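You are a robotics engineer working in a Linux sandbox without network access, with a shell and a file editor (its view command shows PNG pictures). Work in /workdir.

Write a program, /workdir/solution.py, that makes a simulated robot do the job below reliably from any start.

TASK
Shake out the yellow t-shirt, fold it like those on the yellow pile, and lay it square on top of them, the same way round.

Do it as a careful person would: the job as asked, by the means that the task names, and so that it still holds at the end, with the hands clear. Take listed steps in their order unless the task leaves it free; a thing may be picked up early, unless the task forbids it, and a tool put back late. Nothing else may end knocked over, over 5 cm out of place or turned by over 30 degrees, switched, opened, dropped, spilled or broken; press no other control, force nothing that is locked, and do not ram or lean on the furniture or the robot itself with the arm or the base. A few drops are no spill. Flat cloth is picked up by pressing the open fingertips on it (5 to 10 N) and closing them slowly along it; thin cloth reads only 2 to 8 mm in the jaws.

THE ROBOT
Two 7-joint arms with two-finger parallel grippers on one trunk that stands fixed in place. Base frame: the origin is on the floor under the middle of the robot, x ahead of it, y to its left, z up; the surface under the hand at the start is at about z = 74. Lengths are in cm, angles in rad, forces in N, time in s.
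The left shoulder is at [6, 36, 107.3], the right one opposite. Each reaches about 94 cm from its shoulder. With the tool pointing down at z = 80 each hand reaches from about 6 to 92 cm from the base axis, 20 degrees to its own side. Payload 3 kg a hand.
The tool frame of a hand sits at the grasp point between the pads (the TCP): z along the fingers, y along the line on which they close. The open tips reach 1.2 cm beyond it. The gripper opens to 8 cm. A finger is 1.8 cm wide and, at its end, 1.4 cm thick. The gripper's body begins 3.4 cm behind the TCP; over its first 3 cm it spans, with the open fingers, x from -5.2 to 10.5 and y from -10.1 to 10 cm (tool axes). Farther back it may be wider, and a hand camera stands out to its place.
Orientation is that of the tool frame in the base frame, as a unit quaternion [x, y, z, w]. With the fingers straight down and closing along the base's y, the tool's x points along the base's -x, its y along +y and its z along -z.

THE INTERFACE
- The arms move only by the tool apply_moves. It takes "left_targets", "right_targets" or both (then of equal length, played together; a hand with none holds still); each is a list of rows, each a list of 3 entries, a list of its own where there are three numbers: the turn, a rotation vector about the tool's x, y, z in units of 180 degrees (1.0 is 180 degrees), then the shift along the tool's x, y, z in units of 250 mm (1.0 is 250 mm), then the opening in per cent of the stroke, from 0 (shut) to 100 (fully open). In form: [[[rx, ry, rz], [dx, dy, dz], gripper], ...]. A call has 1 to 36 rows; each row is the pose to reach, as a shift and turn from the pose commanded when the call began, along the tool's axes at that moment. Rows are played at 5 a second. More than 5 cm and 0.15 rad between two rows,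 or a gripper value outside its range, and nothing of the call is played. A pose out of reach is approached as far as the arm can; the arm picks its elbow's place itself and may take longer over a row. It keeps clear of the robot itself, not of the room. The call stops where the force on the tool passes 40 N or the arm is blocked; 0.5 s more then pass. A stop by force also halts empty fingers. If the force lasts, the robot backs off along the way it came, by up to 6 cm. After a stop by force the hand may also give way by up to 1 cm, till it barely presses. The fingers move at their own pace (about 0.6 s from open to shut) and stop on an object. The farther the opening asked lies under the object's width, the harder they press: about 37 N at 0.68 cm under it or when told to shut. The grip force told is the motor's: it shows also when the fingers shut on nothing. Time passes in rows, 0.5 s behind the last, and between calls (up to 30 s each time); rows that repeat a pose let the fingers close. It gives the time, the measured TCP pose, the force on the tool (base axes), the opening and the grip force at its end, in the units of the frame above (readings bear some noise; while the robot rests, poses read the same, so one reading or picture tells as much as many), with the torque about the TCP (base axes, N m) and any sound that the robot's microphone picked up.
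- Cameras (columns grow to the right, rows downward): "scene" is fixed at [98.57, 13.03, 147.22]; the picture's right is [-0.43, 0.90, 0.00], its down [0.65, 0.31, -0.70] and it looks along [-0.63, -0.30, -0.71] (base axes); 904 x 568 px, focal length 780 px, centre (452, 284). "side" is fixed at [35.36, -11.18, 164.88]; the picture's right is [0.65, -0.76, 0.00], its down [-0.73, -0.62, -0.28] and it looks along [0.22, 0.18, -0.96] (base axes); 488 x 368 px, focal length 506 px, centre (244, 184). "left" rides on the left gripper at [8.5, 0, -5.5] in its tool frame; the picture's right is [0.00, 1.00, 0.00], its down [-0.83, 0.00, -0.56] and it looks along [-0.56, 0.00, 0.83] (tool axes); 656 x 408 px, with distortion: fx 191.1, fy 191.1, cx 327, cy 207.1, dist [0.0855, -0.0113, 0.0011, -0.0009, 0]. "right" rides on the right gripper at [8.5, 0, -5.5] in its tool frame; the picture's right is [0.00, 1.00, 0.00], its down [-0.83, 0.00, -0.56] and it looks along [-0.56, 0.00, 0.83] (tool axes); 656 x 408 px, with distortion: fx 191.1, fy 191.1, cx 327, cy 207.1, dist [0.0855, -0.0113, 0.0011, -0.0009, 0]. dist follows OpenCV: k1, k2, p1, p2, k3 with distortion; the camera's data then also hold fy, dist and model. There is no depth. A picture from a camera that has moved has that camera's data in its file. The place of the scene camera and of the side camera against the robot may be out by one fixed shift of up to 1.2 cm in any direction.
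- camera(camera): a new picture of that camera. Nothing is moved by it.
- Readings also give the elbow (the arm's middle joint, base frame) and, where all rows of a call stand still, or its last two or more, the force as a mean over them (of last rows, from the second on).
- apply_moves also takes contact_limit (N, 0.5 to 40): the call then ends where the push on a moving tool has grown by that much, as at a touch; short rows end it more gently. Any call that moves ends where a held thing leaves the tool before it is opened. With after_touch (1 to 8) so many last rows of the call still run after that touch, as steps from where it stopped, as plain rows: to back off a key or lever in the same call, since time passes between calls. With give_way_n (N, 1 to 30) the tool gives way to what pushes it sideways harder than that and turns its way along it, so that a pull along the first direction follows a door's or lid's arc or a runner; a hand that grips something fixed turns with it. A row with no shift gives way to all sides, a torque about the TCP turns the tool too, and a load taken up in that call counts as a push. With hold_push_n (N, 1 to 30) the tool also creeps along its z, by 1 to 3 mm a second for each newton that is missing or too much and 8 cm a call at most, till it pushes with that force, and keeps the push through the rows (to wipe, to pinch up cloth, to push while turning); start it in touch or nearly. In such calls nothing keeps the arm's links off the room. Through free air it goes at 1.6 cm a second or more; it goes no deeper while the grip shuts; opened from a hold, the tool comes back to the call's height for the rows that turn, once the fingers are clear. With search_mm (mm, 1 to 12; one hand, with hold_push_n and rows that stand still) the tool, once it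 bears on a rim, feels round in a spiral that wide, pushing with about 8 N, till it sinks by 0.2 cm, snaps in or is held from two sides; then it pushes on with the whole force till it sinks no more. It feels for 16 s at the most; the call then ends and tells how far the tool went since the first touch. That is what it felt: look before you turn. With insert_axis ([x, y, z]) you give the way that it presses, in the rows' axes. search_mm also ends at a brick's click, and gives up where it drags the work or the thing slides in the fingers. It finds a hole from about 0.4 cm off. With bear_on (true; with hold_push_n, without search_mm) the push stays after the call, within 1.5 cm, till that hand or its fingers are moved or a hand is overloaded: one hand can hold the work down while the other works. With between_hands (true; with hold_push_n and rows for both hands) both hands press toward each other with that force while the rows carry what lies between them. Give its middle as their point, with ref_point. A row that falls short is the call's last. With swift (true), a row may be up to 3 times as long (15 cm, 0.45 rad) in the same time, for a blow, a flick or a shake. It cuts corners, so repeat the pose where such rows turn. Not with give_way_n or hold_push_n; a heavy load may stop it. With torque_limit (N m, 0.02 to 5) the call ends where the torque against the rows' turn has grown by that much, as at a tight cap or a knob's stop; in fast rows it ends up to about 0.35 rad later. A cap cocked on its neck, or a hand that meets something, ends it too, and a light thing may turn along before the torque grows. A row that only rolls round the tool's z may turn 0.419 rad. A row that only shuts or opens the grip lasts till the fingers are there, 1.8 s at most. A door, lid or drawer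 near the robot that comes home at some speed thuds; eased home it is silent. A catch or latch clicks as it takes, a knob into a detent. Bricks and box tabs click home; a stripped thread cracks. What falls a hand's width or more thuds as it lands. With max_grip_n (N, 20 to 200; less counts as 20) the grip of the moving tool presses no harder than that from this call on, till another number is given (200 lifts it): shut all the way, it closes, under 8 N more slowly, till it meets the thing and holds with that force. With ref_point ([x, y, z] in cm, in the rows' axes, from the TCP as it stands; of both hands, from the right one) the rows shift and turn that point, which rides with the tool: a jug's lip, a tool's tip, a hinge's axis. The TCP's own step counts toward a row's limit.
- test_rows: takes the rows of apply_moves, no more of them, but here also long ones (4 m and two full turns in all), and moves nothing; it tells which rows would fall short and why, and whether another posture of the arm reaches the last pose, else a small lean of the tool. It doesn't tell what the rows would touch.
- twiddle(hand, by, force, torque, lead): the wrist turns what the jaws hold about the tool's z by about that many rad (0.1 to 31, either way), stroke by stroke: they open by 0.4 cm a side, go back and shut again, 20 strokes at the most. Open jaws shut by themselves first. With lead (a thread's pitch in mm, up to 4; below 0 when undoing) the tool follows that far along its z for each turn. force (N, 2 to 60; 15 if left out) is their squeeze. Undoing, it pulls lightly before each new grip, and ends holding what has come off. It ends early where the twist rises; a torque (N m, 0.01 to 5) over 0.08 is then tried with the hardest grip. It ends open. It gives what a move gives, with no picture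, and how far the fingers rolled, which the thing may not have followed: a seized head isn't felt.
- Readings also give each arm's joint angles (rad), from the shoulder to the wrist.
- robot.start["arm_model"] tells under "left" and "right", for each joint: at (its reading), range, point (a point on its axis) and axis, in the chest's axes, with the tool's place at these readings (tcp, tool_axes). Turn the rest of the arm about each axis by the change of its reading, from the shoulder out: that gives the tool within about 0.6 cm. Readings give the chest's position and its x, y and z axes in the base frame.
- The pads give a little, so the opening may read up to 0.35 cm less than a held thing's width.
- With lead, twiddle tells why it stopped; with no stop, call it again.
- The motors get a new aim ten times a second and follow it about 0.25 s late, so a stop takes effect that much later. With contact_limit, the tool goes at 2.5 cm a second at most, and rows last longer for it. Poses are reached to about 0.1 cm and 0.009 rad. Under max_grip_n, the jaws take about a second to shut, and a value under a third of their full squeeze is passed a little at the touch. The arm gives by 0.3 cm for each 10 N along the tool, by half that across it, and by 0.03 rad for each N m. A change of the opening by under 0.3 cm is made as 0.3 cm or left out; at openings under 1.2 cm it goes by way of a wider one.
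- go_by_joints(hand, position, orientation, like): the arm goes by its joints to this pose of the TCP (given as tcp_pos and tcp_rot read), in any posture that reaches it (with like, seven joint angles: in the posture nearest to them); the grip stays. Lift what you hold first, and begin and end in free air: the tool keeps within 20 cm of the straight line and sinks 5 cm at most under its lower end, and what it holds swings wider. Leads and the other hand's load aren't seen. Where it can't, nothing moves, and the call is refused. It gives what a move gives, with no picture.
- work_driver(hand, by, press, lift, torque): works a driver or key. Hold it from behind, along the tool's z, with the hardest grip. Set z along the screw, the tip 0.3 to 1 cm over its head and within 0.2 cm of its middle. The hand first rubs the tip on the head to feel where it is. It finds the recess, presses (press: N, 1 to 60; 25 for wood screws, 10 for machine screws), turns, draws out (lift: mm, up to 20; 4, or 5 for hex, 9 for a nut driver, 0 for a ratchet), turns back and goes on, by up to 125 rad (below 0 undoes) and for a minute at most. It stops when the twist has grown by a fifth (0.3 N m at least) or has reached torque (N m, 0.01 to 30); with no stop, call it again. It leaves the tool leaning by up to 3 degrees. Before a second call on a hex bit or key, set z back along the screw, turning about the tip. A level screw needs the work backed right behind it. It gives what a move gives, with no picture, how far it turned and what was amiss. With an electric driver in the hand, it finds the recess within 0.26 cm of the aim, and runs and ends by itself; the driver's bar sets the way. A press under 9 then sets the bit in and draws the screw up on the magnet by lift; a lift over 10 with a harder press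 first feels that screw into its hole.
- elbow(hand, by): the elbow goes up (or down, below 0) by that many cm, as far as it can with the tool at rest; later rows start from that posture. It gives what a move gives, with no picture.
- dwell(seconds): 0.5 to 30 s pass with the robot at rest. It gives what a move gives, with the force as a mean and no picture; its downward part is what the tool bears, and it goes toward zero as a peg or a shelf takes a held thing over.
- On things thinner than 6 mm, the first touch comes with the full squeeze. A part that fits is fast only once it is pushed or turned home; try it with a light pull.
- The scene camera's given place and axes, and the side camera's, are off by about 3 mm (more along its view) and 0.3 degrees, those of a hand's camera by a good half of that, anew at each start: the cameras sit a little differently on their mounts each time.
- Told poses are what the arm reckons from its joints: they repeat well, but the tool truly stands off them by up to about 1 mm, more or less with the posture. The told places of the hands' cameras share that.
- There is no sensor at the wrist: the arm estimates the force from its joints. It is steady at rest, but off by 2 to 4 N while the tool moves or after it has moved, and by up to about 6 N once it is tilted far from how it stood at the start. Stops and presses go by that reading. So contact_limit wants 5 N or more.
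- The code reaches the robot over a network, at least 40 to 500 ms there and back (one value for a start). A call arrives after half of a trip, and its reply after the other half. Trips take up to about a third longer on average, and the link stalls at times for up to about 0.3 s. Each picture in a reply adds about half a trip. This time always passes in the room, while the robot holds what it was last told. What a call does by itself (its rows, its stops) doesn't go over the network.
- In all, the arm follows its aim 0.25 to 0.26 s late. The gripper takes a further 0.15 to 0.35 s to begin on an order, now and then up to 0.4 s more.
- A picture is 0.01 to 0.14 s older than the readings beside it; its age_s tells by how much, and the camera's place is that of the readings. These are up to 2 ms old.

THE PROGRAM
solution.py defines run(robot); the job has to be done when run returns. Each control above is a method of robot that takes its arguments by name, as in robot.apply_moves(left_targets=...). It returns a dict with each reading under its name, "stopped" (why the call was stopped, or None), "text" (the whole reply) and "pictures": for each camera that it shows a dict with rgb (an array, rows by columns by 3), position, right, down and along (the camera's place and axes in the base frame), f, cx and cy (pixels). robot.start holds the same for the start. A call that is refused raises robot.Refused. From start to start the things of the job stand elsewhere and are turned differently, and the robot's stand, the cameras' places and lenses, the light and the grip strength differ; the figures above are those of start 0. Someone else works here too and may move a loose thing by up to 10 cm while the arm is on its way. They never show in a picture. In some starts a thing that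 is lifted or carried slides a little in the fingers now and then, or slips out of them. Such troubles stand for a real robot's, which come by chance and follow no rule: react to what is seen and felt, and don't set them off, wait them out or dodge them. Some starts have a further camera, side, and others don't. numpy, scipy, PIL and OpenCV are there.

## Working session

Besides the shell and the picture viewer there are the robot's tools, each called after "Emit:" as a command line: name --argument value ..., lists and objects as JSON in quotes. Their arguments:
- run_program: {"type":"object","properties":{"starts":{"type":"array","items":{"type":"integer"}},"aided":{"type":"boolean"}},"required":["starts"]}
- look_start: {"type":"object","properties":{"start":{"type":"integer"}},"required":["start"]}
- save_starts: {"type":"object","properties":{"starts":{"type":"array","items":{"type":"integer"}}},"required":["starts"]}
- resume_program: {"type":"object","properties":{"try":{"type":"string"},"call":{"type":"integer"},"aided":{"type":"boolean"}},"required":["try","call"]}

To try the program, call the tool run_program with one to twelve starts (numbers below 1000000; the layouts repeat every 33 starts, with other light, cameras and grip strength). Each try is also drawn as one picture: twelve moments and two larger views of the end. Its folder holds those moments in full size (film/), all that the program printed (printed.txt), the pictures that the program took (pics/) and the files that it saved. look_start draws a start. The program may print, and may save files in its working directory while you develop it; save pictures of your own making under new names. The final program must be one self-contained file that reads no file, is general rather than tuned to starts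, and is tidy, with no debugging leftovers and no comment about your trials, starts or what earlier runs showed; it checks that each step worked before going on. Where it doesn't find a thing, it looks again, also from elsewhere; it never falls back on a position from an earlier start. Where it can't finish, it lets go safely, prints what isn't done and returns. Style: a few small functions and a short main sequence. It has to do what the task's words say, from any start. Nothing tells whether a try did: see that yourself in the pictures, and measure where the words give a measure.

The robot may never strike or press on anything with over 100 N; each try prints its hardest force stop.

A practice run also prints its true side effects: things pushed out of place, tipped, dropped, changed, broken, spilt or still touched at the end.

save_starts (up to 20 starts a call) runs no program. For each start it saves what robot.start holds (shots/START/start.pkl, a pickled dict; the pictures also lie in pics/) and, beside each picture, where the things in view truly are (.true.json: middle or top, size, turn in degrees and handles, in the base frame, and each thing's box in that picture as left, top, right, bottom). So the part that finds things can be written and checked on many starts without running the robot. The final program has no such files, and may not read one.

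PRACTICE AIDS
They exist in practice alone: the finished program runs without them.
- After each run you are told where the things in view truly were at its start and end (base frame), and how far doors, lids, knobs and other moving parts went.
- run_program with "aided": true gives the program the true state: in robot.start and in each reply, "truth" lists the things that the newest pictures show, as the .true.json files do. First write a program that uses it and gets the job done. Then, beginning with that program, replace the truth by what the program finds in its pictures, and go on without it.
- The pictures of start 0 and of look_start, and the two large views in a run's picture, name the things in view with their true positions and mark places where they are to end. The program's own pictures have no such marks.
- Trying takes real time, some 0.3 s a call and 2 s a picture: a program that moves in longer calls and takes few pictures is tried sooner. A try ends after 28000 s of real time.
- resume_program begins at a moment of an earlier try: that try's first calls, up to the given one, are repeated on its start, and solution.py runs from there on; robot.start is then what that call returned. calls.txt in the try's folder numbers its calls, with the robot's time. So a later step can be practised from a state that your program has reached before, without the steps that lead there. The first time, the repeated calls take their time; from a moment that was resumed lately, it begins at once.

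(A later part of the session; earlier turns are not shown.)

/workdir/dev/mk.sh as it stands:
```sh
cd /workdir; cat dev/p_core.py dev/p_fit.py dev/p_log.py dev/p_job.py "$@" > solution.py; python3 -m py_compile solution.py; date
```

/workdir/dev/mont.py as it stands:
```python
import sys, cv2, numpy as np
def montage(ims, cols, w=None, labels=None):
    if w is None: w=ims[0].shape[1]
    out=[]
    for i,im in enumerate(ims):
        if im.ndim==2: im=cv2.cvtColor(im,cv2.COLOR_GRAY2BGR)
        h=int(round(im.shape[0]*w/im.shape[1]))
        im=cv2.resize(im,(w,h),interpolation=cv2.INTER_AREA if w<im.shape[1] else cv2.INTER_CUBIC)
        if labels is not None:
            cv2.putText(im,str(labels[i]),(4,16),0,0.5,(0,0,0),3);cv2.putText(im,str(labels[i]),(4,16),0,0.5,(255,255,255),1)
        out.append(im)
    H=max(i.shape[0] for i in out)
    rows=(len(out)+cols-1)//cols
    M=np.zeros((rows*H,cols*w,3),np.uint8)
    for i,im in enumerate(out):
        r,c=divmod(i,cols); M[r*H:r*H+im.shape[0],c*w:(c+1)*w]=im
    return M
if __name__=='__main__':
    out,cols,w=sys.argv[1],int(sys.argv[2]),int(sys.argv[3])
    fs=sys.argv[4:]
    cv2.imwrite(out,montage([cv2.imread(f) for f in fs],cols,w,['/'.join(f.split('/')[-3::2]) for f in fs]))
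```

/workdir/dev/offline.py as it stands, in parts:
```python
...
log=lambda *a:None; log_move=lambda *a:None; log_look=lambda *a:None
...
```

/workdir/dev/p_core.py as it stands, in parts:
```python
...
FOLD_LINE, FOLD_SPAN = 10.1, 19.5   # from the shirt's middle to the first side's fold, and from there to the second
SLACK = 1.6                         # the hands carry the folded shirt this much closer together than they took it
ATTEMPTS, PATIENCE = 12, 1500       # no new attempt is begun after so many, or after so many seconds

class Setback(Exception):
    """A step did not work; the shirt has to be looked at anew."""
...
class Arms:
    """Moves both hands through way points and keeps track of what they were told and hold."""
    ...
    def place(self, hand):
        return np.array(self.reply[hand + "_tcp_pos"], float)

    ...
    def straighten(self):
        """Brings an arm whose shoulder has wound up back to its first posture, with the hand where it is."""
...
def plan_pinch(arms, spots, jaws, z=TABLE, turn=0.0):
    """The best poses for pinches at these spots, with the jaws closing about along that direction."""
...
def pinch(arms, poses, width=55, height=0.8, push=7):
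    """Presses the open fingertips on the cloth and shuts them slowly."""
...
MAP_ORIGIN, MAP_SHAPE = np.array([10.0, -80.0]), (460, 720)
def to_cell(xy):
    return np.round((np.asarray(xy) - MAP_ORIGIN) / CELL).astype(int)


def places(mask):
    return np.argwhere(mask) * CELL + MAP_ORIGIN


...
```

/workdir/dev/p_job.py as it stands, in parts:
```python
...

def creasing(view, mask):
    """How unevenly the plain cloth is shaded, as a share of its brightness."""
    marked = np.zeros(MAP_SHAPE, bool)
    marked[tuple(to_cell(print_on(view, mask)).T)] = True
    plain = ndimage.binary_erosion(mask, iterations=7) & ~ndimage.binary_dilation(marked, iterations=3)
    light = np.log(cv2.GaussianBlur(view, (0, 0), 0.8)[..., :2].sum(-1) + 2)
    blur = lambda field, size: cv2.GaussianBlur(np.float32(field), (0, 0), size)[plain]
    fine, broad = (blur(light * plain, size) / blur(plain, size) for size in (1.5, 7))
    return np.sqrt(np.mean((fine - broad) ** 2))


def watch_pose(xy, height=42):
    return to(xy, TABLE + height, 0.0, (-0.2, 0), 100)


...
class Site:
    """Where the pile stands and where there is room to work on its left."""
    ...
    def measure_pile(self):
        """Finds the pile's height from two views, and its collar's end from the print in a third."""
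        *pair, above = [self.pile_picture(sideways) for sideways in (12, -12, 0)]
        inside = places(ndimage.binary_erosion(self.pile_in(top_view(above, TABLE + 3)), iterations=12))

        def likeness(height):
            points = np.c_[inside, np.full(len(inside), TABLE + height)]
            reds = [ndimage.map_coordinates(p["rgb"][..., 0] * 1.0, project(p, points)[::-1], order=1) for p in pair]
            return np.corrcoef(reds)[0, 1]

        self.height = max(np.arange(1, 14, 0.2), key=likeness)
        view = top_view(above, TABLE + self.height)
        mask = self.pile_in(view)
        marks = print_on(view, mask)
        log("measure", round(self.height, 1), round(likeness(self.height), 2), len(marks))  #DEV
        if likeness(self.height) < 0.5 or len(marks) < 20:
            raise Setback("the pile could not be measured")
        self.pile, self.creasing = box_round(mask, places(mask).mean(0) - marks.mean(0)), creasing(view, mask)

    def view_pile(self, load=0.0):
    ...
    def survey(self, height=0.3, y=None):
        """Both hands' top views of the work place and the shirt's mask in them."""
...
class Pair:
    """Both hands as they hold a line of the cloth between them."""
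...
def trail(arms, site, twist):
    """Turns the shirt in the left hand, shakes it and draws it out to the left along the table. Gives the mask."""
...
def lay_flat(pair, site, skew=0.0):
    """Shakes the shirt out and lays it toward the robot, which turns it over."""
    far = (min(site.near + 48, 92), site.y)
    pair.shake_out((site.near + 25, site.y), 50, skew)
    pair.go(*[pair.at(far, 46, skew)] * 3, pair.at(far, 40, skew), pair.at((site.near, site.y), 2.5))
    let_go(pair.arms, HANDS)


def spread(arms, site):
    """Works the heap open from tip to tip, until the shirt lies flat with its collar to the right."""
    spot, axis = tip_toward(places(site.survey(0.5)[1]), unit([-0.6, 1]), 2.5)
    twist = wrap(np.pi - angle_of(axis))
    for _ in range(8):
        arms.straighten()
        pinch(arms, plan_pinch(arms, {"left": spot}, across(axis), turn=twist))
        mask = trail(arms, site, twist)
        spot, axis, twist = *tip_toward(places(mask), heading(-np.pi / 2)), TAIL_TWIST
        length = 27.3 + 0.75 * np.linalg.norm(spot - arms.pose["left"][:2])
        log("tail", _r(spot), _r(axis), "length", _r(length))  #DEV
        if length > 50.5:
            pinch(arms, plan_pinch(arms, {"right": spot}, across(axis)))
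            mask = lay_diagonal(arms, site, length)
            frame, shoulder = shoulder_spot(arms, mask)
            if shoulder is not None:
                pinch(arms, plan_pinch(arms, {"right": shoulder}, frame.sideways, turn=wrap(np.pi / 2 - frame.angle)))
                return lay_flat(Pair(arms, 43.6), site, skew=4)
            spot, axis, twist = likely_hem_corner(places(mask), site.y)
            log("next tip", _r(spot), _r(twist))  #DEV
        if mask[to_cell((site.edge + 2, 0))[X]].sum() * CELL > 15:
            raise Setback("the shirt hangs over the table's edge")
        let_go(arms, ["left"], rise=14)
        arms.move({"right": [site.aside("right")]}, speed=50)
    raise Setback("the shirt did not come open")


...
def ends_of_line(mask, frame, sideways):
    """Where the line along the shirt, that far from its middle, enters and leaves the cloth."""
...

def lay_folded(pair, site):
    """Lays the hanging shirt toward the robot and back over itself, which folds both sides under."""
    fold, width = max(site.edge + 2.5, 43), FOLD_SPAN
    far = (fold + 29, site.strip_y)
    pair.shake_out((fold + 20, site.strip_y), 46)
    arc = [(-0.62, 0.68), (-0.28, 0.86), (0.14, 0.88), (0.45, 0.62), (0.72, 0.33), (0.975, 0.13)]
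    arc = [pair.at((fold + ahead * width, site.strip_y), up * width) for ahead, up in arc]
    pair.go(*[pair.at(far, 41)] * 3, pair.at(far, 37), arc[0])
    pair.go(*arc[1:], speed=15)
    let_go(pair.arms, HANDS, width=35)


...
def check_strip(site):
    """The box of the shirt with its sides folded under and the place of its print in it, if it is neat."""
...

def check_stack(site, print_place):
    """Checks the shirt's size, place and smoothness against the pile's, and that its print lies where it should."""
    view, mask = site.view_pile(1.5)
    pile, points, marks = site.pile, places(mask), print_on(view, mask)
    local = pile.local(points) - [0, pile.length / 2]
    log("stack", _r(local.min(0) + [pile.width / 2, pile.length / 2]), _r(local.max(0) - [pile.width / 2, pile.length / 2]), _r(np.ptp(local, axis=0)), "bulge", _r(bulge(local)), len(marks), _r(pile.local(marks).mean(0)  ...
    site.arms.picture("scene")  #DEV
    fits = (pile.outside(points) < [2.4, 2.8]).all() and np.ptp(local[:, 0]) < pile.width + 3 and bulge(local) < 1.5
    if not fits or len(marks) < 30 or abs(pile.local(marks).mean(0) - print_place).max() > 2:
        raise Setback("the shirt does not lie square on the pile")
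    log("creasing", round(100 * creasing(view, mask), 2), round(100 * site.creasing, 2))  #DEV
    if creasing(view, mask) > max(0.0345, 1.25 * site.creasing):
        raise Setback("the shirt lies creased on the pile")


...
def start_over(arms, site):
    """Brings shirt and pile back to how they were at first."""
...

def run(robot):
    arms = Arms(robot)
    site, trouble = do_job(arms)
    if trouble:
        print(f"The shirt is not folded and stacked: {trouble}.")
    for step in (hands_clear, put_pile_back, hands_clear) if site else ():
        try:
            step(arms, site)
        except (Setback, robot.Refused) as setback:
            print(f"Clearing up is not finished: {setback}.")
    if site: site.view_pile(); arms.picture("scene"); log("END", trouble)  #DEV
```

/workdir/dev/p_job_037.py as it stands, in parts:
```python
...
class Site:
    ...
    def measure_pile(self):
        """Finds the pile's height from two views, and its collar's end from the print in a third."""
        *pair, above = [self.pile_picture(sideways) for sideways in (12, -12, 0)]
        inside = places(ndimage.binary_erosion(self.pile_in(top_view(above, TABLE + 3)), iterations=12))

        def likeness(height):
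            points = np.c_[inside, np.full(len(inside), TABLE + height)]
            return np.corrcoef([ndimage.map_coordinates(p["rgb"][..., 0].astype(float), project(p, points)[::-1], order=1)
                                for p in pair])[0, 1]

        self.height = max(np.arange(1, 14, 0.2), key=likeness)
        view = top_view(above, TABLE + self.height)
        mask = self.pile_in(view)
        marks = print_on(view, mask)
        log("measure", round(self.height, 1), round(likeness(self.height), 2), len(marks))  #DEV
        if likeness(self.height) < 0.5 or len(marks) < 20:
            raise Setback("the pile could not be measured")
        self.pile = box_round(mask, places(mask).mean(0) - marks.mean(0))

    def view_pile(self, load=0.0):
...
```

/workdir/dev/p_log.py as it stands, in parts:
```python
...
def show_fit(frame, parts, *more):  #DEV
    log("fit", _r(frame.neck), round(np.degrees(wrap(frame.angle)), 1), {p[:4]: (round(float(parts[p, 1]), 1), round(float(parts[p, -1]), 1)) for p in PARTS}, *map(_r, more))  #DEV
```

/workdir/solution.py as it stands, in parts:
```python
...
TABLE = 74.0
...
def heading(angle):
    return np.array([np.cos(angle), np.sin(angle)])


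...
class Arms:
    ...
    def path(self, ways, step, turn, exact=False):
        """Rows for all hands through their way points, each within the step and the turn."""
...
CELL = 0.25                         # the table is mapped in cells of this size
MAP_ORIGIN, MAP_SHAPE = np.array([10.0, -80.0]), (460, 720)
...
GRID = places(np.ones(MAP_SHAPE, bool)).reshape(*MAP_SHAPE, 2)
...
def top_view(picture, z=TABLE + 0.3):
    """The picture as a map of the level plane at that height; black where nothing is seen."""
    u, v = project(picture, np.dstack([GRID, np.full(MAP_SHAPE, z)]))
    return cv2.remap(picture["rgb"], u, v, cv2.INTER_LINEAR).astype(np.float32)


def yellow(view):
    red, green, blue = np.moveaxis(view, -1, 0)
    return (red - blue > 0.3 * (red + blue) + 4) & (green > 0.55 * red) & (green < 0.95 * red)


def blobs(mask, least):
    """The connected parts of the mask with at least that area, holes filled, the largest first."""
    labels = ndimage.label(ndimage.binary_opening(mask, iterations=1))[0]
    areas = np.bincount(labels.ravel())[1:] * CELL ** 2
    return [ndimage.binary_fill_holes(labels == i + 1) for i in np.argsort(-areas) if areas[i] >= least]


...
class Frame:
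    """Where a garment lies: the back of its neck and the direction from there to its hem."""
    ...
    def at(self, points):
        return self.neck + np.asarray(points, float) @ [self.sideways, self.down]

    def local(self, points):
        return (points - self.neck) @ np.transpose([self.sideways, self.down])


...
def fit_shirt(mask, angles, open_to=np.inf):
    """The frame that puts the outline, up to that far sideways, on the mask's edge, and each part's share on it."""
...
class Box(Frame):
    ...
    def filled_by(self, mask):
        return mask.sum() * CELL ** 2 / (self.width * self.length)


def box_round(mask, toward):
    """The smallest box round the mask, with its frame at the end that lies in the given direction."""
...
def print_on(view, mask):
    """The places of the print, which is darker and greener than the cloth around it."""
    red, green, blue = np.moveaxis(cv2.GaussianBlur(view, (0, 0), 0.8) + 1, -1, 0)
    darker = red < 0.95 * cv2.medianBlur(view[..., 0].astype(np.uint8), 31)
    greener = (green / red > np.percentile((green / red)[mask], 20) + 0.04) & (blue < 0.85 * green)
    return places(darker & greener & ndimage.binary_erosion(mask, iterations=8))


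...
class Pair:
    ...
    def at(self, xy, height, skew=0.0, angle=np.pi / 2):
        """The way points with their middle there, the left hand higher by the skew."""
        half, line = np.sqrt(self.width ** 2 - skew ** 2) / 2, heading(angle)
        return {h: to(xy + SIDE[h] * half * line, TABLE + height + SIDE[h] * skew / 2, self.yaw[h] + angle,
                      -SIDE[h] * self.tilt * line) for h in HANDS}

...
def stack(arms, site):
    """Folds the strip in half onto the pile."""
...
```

View /workdir/viz/fits.png

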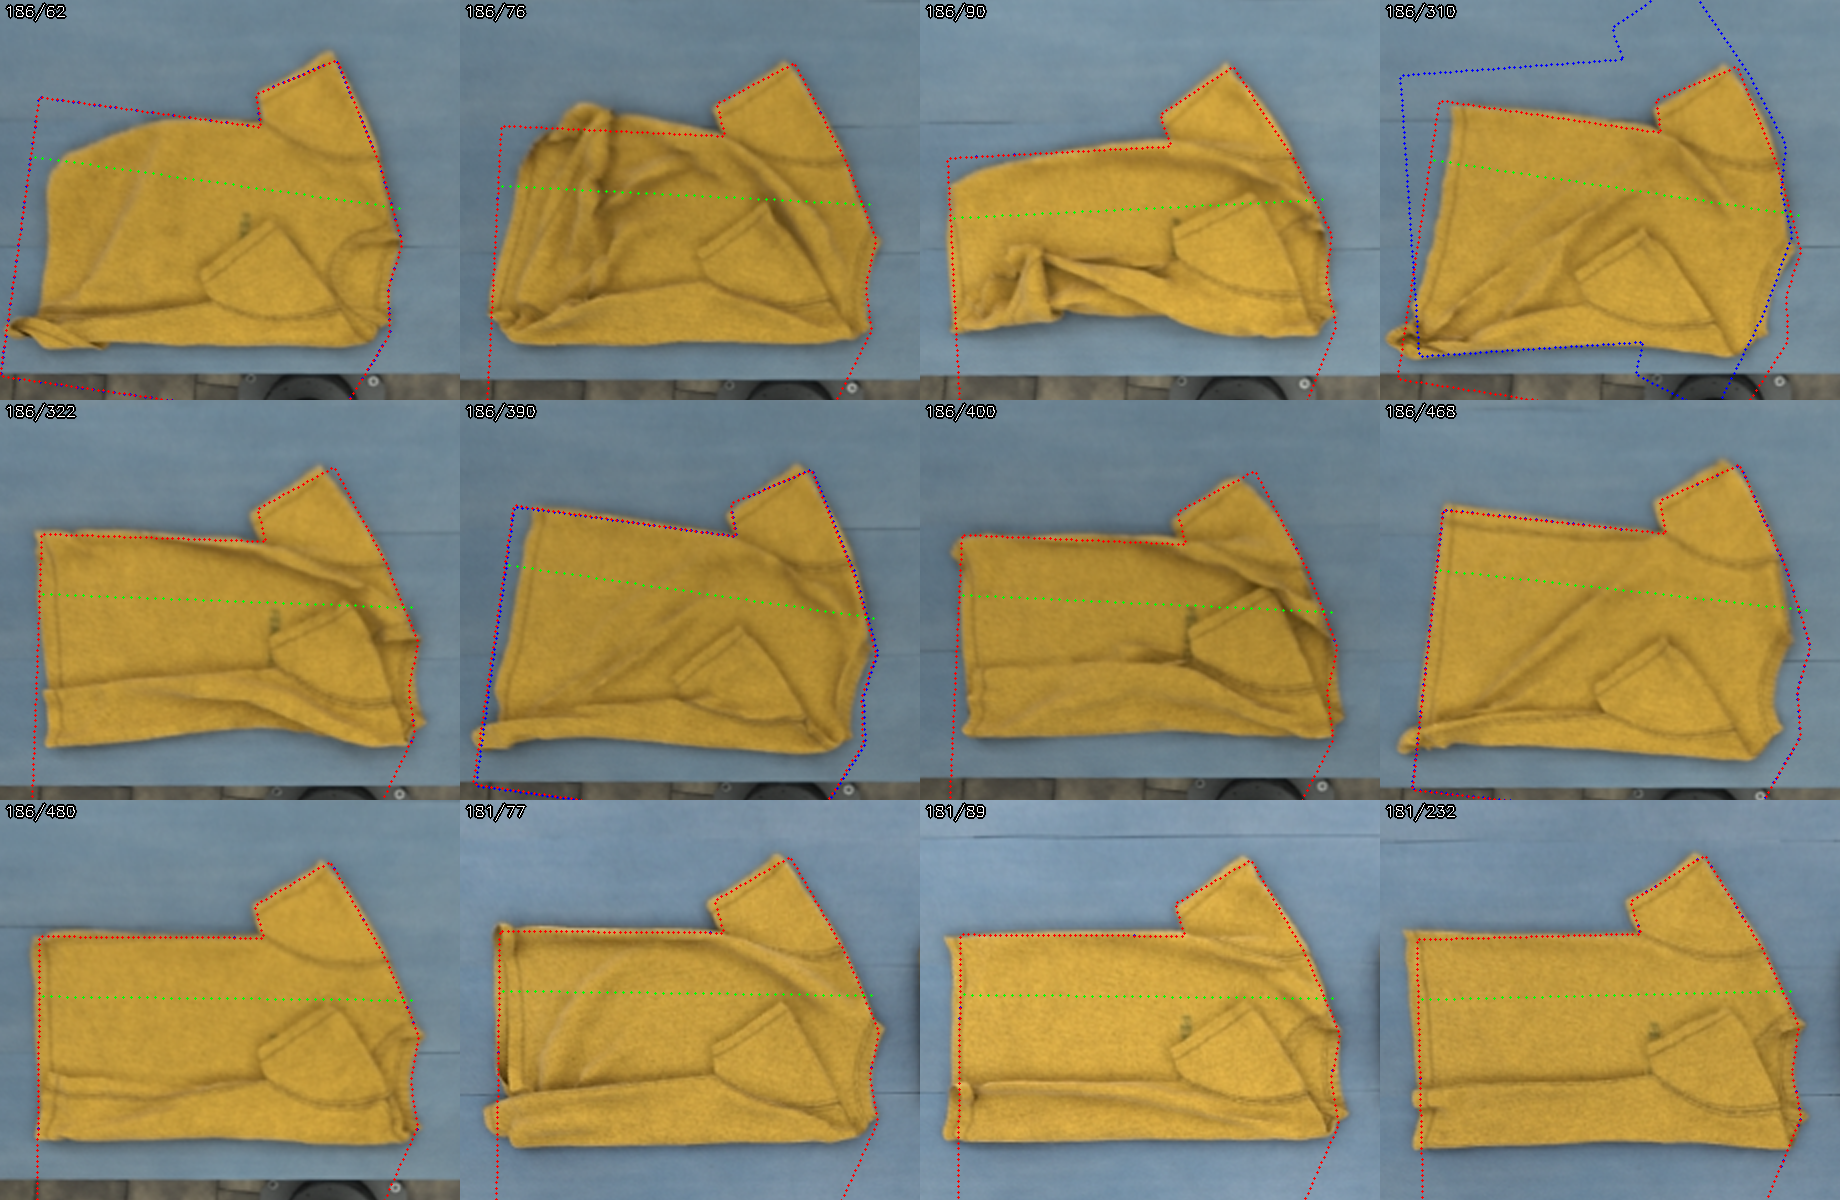

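View /workdir/viz/s3.png

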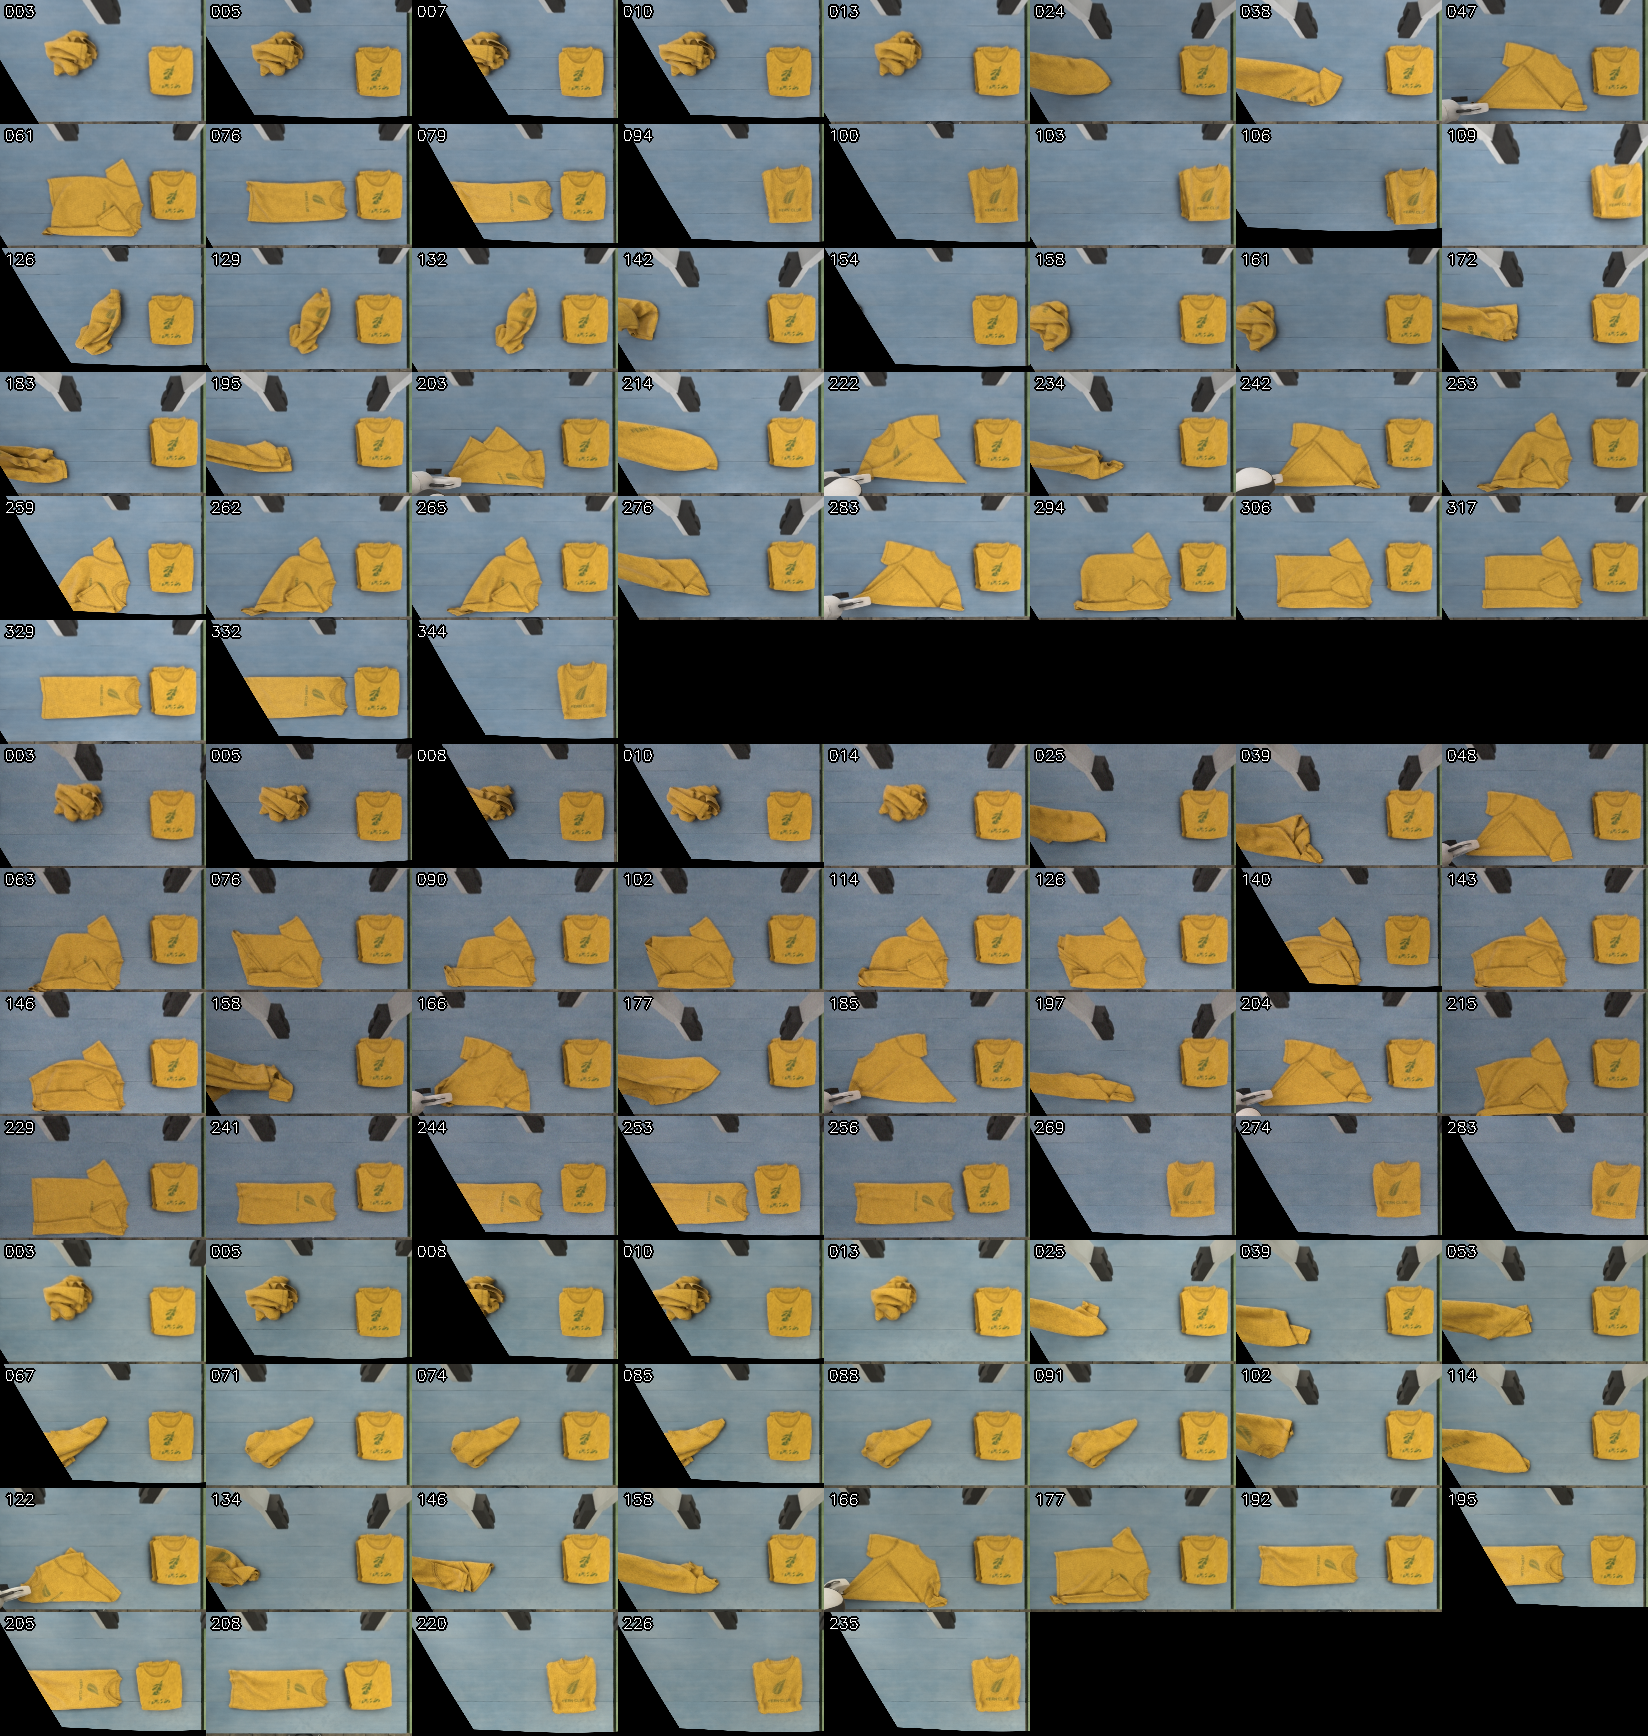

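```bash
cd /workdir && cat > /tmp/t46.py <<'E'
import sys,glob,os,json,pickle; sys.path.insert(0,'/workdir/dev'); os.chdir('/tmp')
from mont import montage
from multiprocessing import Pool
exec(open('/workdir/solution.py').read())
def load(f):
    p={k:(np.array(v) if isinstance(v,list) else v) for k,v in json.load(open(f[:-3]+'json')).items() if k!='truth'}
    p['rgb']=cv2.imread(f)[...,::-1].copy(); return p
def one(d):
    fs=sorted(glob.glob(d+'/pics/*_right.png'))[1:]; ls=sorted(glob.glob(d+'/pics/*_left.png'))
    num=lambda f:int(os.path.basename(f)[:3])
    p0=load(fs[3]); pm=p0['position'][:2]+[6.5,0]; out=[]
    for f in fs[4:]:
        lf=[l for l in ls if 0<num(f)-num(l)<=2]
        if not lf: continue
        p=load(f); views=[top_view(q,TABLE+0.3) for q in (load(lf[0]),p)]
        ms=[[b for b in blobs(yellow(v)&(GRID[...,0]<100)&(GRID[...,0]>pm[0]-23)&(GRID[...,1]<pm[1]+86)&(GRID[...,1]>pm[1]+13),700)] for v in views]
        if not all(ms): out.append(dict(k='x')); continue
        mask=ms[0][0]&ms[1][0]; s=box_round(mask,heading(-np.pi/2))
        if s.filled_by(mask)>0.86 and s.width<25:
            mk=s.local(print_on(views[1],mask)); out.append(dict(k='strip',x=mk[:,0].mean() if len(mk)>30 else np.nan,w=s.width)); continue
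        fr,fits=fit_shirt(mask,range(72,112,4),10)
        if fits['sleeve',-1]<0.6: out.append(dict(k='x')); continue
        out.append(dict(k='flat',n=d[15:17]+'_'+d[23:]+'/'+str(num(f)),neck=fr.neck,angle=fr.angle,fits=fits,view=views[1].astype(np.uint8),mask=mask))
    return out
with Pool(8) as P: R=P.map(one,sorted(glob.glob('/workdir/runs/03[12578]_*')))
pickle.dump(R,open('/tmp/R46.pkl','wb')); print(sum(map(len,R)))
E
time python3 /tmp/t46.py; cat > /tmp/t47.py <<'E'
import sys,glob,os,json,pickle; sys.path.insert(0,'/workdir/dev'); os.chdir('/tmp')
from mont import montage
exec(open('/workdir/solution.py').read())
R=pickle.load(open('/tmp/R46.pkl','rb')); P=[];Q=[]
def wr(r):
    fr=Frame(r['neck'],r['angle']); s,dn=np.moveaxis(fr.local(GRID),-1,0); view=r['view'].astype(np.float32)
    plain=ndimage.binary_erosion(r['mask'],iterations=4)&(s<-9)&(s>-18)&(dn<20)
    light=np.log(cv2.GaussianBlur(view,(0,0),0.8)[...,:2].sum(-1)+2)
    blur=lambda f,s:cv2.GaussianBlur(np.float32(f),(0,0),s)[plain]
    fine,broad=(blur(light*plain,s)/blur(plain,s) for s in (1.5,7))
    return 100*np.sqrt(((fine-broad)**2).mean())
for seq in R:
    for r in seq:
        if r['k']=='flat': r['wr']=wr(r)
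    for a,b in zip(seq,seq[1:]):
        if a['k']=='flat' and b['k']=='strip': P.append((a['wr'],b['x'],a))
        if a['k']=='flat' and b['k']=='flat' and not np.allclose(a['neck'],b['neck'],atol=0.15): Q.append((a['wr'],b['wr']))
P.sort(key=lambda p:p[0]); Q.sort()
print(' '.join(f'{a:.1f}:{x:.1f}' for a,x,_ in P)); print(); print(' '.join(f'{a:.1f}>{b:.1f}' for a,b in Q))
ims=[]
for a,x,r in P:
    g=Frame(r['neck'],r['angle']).at(np.stack(np.meshgrid(np.arange(-28,6,0.25),np.arange(26,-4,-0.25),indexing='ij'),-1)); c=((g-MAP_ORIGIN)/CELL).astype(np.float32)
    ims.append(cv2.remap(r['view'],c[...,1],c[...,0],cv2.INTER_LINEAR)[...,::-1].copy())
cv2.imwrite('/workdir/viz/wr.png',montage(ims,14,labels=[f'{a:.1f} x{x:.1f}' for a,x,_ in P]))
E
python3 /tmp/t47.py
```

```text
494
1.7:-0.7 2.3:-3.0 2.3:-0.0 2.4:-1.6 2.4:-0.6 2.4:-1.6 2.5:-1.3 2.5:-0.8 2.5:-1.5 2.5:-0.7 2.5:-1.1 2.5:-0.4 2.5:-0.2 2.5:-0.6 2.6:-0.6 2.6:-1.2 2.6:-0.8 2.6:-0.6 2.7:-1.3 2.7:-0.5 2.7:-2.9 2.7:-1.0 2.7:-0.8 2.7:-0.0 2.7:-1.1 2.8:-0.6 2.8:-0.9 2.8:-0.7 2.9:-1.4 2.9:-0.5 2.9:-2.2 2.9:-0.5 2.9:-2.1 3.0:-1.4 3.0:-1.0 3.0:-1.5 3.0:-1.0 3.0:-1.1 3.1:-1.5 3.1:-1.3 3.1:-1.3 3.1:-2.7 3.1:-1.2 3.2:-1.4 3.2:-0.3 3.3:-1.8 3.4:-1.6 3.5:-1.7 3.6:-1.8 3.7:-1.6 3.7:-1.1 3.8:-2.5 3.9:-0.9 3.9:-2.1 4.0:-1.9 4.0:-1.9 4.0:-1.1 4.2:-2.6 4.2:-2.0 4.2:-2.1 4.5:-2.8 4.8:-2.1 4.9:-0.9 4.9:-2.0 5.0:-2.6 5.0:-2.0 5.1:-2.5 5.5:-2.1 5.6:-2.3 5.6:-3.3 6.0:-3.0 7.2:-3.3 7.6:-2.5 7.9:-4.2 7.9:-4.6

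2.1>3.1 2.2>2.4 2.4>2.3 2.4>2.8 2.4>4.0 2.4>2.7 2.5>2.5 2.5>2.6 2.5>2.9 2.5>4.0 2.5>3.4 2.5>2.6 2.5>2.8 2.5>4.0 2.5>5.6 2.5>5.0 2.5>4.9 2.5>4.0 2.5>2.5 2.5>2.5 2.5>3.7 2.5>4.8 2.5>2.6 2.5>2.6 2.5>2.6 2.5>2.8 2.6>2.4 2.6>2.4 2.6>2.7 2.6>3.8 2.6>2.6 2.6>3.4 2.6>4.1 2.6>2.7 2.6>2.9 2.6>2.5 2.6>3.3 2.6>2.9 2.7>2.5 2.7>3.0 2.7>2.6 2.7>2.6 2.7>4.7 2.7>2.5 2.7>3.1 2.7>3.6 2.7>3.0 2.7>2.7 2.8>5.5 2.8>3.1 2.8>2.5 2.8>4.2 2.8>3.2 2.8>2.7 2.8>2.4 2.8>2.9 2.9>3.0 2.9>3.4 2.9>3.0 2.9>3.1 2.9>3.8 2.9>2.5 2.9>3.0 2.9>3.3 3.0>2.5 3.0>3.1 3.0>2.7 3.0>2.7 3.0>4.5 3.0>2.9 3.0>3.5 3.0>7.2 3.0>2.7 3.1>3.1 3.1>2.8 3.1>2.6 3.1>3.7 3.3>3.6 3.4>5.1 3.4>4.9 3.5>3.1 3.6>5.6 3.7>4.2 3.8>2.8 3.8>4.3 3.8>3.9 3.9>6.0 4.0>3.9 4.1>5.0 4.2>5.0 4.2>8.1 4.3>4.2 4.4>3.6 4.5>7.6 4.5>4.5 4.6>3.0 4.6>7.9 4.7>7.9 4.8>5.6 4.8>5.7 4.9>4.4 5.0>4.2 5.5>5.5 5.6>4.0 5.6>4.9 5.7>4.2 5.7>7.0 8.1>5.7
real	0m28.722s
user	0m47.528s
sys	0m8.218s
```

View /workdir/viz/wr.png

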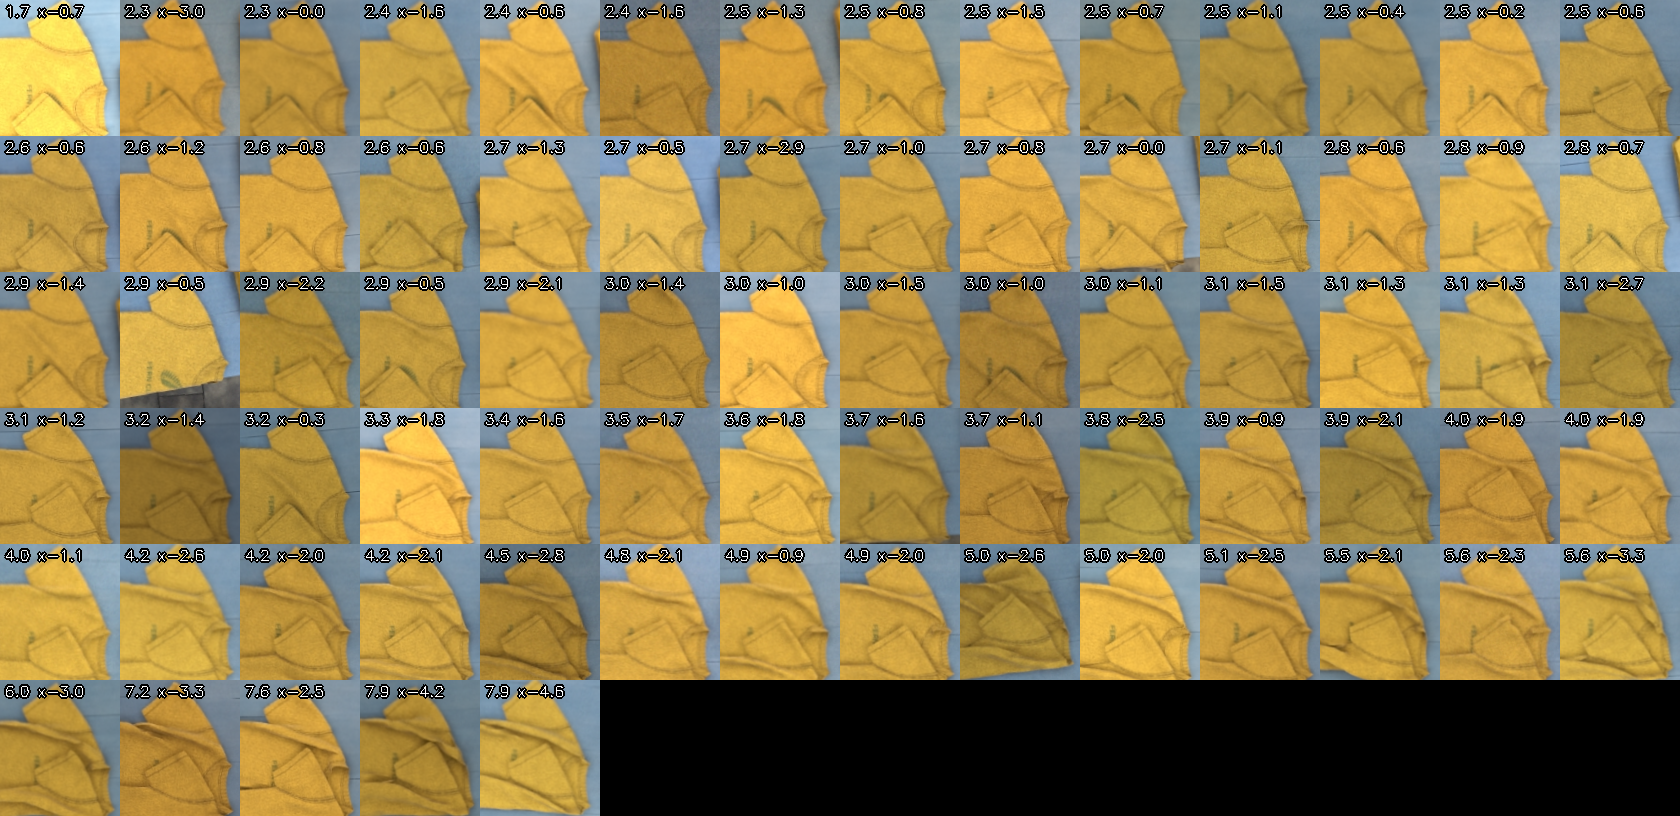

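```bash
cd /workdir && cp solution.py dev/solution_038.py && for f in core fit job; do cp dev/p_$f.py dev/p_${f}_038.py; done && python3 - <<'E'
p='dev/p_job.py'; s=open(p).read()
def rep(a,b):
    global s
    assert s.count(a)==1,(a,s.count(a)); s=s.replace(a,b)
i=s.index('def creasing'); j=s.index('def watch_pose')
s=s[:i]+'''def creasing(view, plain):
    """How unevenly the cloth is shaded within that mask, in per cent of its brightness."""
    light = np.log(cv2.GaussianBlur(view, (0, 0), 0.8)[..., :2].sum(-1) + 2)
    blur = lambda field, size: cv2.GaussianBlur(np.float32(field), (0, 0), size)[plain]
    fine, broad = (blur(light * plain, size) / blur(plain, size) for size in (1.5, 7))
    return 100 * np.sqrt(np.mean((fine - broad) ** 2))


'''+s[j:]
rep('''        self.pile, self.creasing = box_round(mask, places(mask).mean(0) - marks.mean(0)), creasing(view, mask)
''','''        self.pile = box_round(mask, places(mask).mean(0) - marks.mean(0))
''')
rep('''def lay_folded(pair, site):''','''def shoulder_ruck(view, mask, frame):
    """About how much cloth is rucked up on the far shoulder."""
    sideways, down = np.moveaxis(frame.local(GRID), -1, 0)
    shoulder = ndimage.binary_erosion(mask, iterations=4) & (abs(sideways + 13.5) < 4.5) & (down < 20)
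    return np.clip(0.55 * (creasing(view, shoulder) - 2.7), 0, 2.2)


def lay_folded(pair, site):''')
rep('''def check_stack(site, print_place):''','''def plain_chest(mask, marks, pile):
    """The top of the folded shirt without its rim, its print, its collar and its fold."""
    box, marked = box_round(mask, -pile.down), np.zeros(MAP_SHAPE, bool)
    marked[tuple(to_cell(marks).T)] = True
    sideways, down = np.moveaxis(box.local(GRID), -1, 0)
    chest = ndimage.binary_erosion(mask, iterations=6) & (np.hypot(sideways, down) > 8.5) & (down < box.length - 5)
    return chest & ~ndimage.binary_dilation(marked, iterations=2)


def check_stack(site, print_place):''')
rep('''    log("creasing", round(100 * creasing(view, mask), 2), round(100 * site.creasing, 2))  #DEV
    if creasing(view, mask) > max(0.0345, 1.25 * site.creasing):
''','''    log("creasing", round(creasing(view, plain_chest(mask, marks, pile)), 2))  #DEV
    if creasing(view, plain_chest(mask, marks, pile)) > np.interp(site.arms.reply["t"], (0, PATIENCE), CREASING):
''')
open(p,'w').write(s)
p='dev/p_core.py'; s=open(p).read()
rep('ATTEMPTS, PATIENCE = 12, 1500 ','CREASING = 2.45, 3.4                # uneven shading at which a stacked shirt is done again, at first and at last\nATTEMPTS, PATIENCE = 14, 2100 ')
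open(p,'w').write(s)
E
cat > dev/o_ruck.py <<'E'


def run(robot):
    arms = Arms(robot); site = Site(arms)
    k = int(abs(arms.place("left")[0]) * 10) % 2
    plan = [[10.1, 11.3, 9.2, 9.2, 11.3, 9.2], [11.3, 11.3, 10.1, 9.2, 11.3, 9.2]][k]
    for attempt in range(2):
        try:
            if attempt: start_over(arms, site)
            spread(arms, site)
            was_face_down = False
            for i in range(9):
                views, mask = site.survey()
                frame, fits = fit_shirt(mask, range(72, 112, 4), open_to=10)
                marks = sum(len(print_on(view, mask)) for view in views)
                show_fit(frame, fits, marks)
                if max(fits["sleeve", -1], fits["cuff", -1]) < 0.6: raise Setback("sleeve")
                sideways, down = np.moveaxis(frame.local(GRID), -1, 0)
                wr = creasing(views[1], ndimage.binary_erosion(mask, iterations=4) & (abs(sideways + 13.5) < 4.5) & (down < 20))
                top, bottom = ends_of_line(mask, frame, -FOLD_LINE)
                face_up = was_face_down or marks > 5
                smooth = min(fits[part, -1] for part in ("shoulder", "sleeve", "side")) > 0.6 and bottom[1] - top[1] > 44
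                fold = face_up and smooth and (i >= len(plan) or arms.reply["t"] > 290 or (i >= 4 and wr > 4))
                line = FOLD_LINE + shoulder_ruck(views[1], mask, frame) if fold else plan[min(i, len(plan) - 1)]
                top = ends_of_line(mask, frame, -line)[0]
                log("EXP", i, "wr", round(wr, 1), "up" if face_up else "down", smooth, "line", round(line, 1), "FOLD" if fold else "", round(bottom[1] - top[1], 1))
                if arms.reply["t"] > 350: return
                spots = {"right": frame.at(top + [0, 1.4]), "left": frame.at(bottom - [0, 1.4])}
                arms.straighten()
                pinch(arms, plan_pinch(arms, spots, frame.sideways))
                pair = Pair(arms, np.linalg.norm(spots["left"] - spots["right"]) + 0.5)
                if fold:
                    lay_folded(pair, site)
                    with contextlib.suppress(Setback): check_strip(site)
                    return
                lay_flat(pair, site)
                was_face_down = not face_up
            return
        except Setback as e:
            log("SETBACK", e)
            if arms.reply["t"] > 170: return
E
sed -i 's/^def spread(arms, site):/def spread(arms, site):/' dev/p_job.py; python3 - <<'E'
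s=open('/workdir/dev/o_ruck.py').read()
s=s.replace('def run(robot):','_trail = trail\ndef trail(arms, site, twist):\n    if arms.reply["t"] > 240: raise Setback("too late")\n    return _trail(arms, site, twist)\n\n\ndef run(robot):')
open('/workdir/dev/o_ruck.py','w').write(s)
E
sh dev/mk.sh dev/o_ruck.py; python3 dev/offline.py 0
```

```text
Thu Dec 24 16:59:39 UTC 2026
0 d=6.1 sy=7 sh y2.4 L0.00 slid6.2 lift:o0.0,g1.9,y1.0 -2.0 t=152
```

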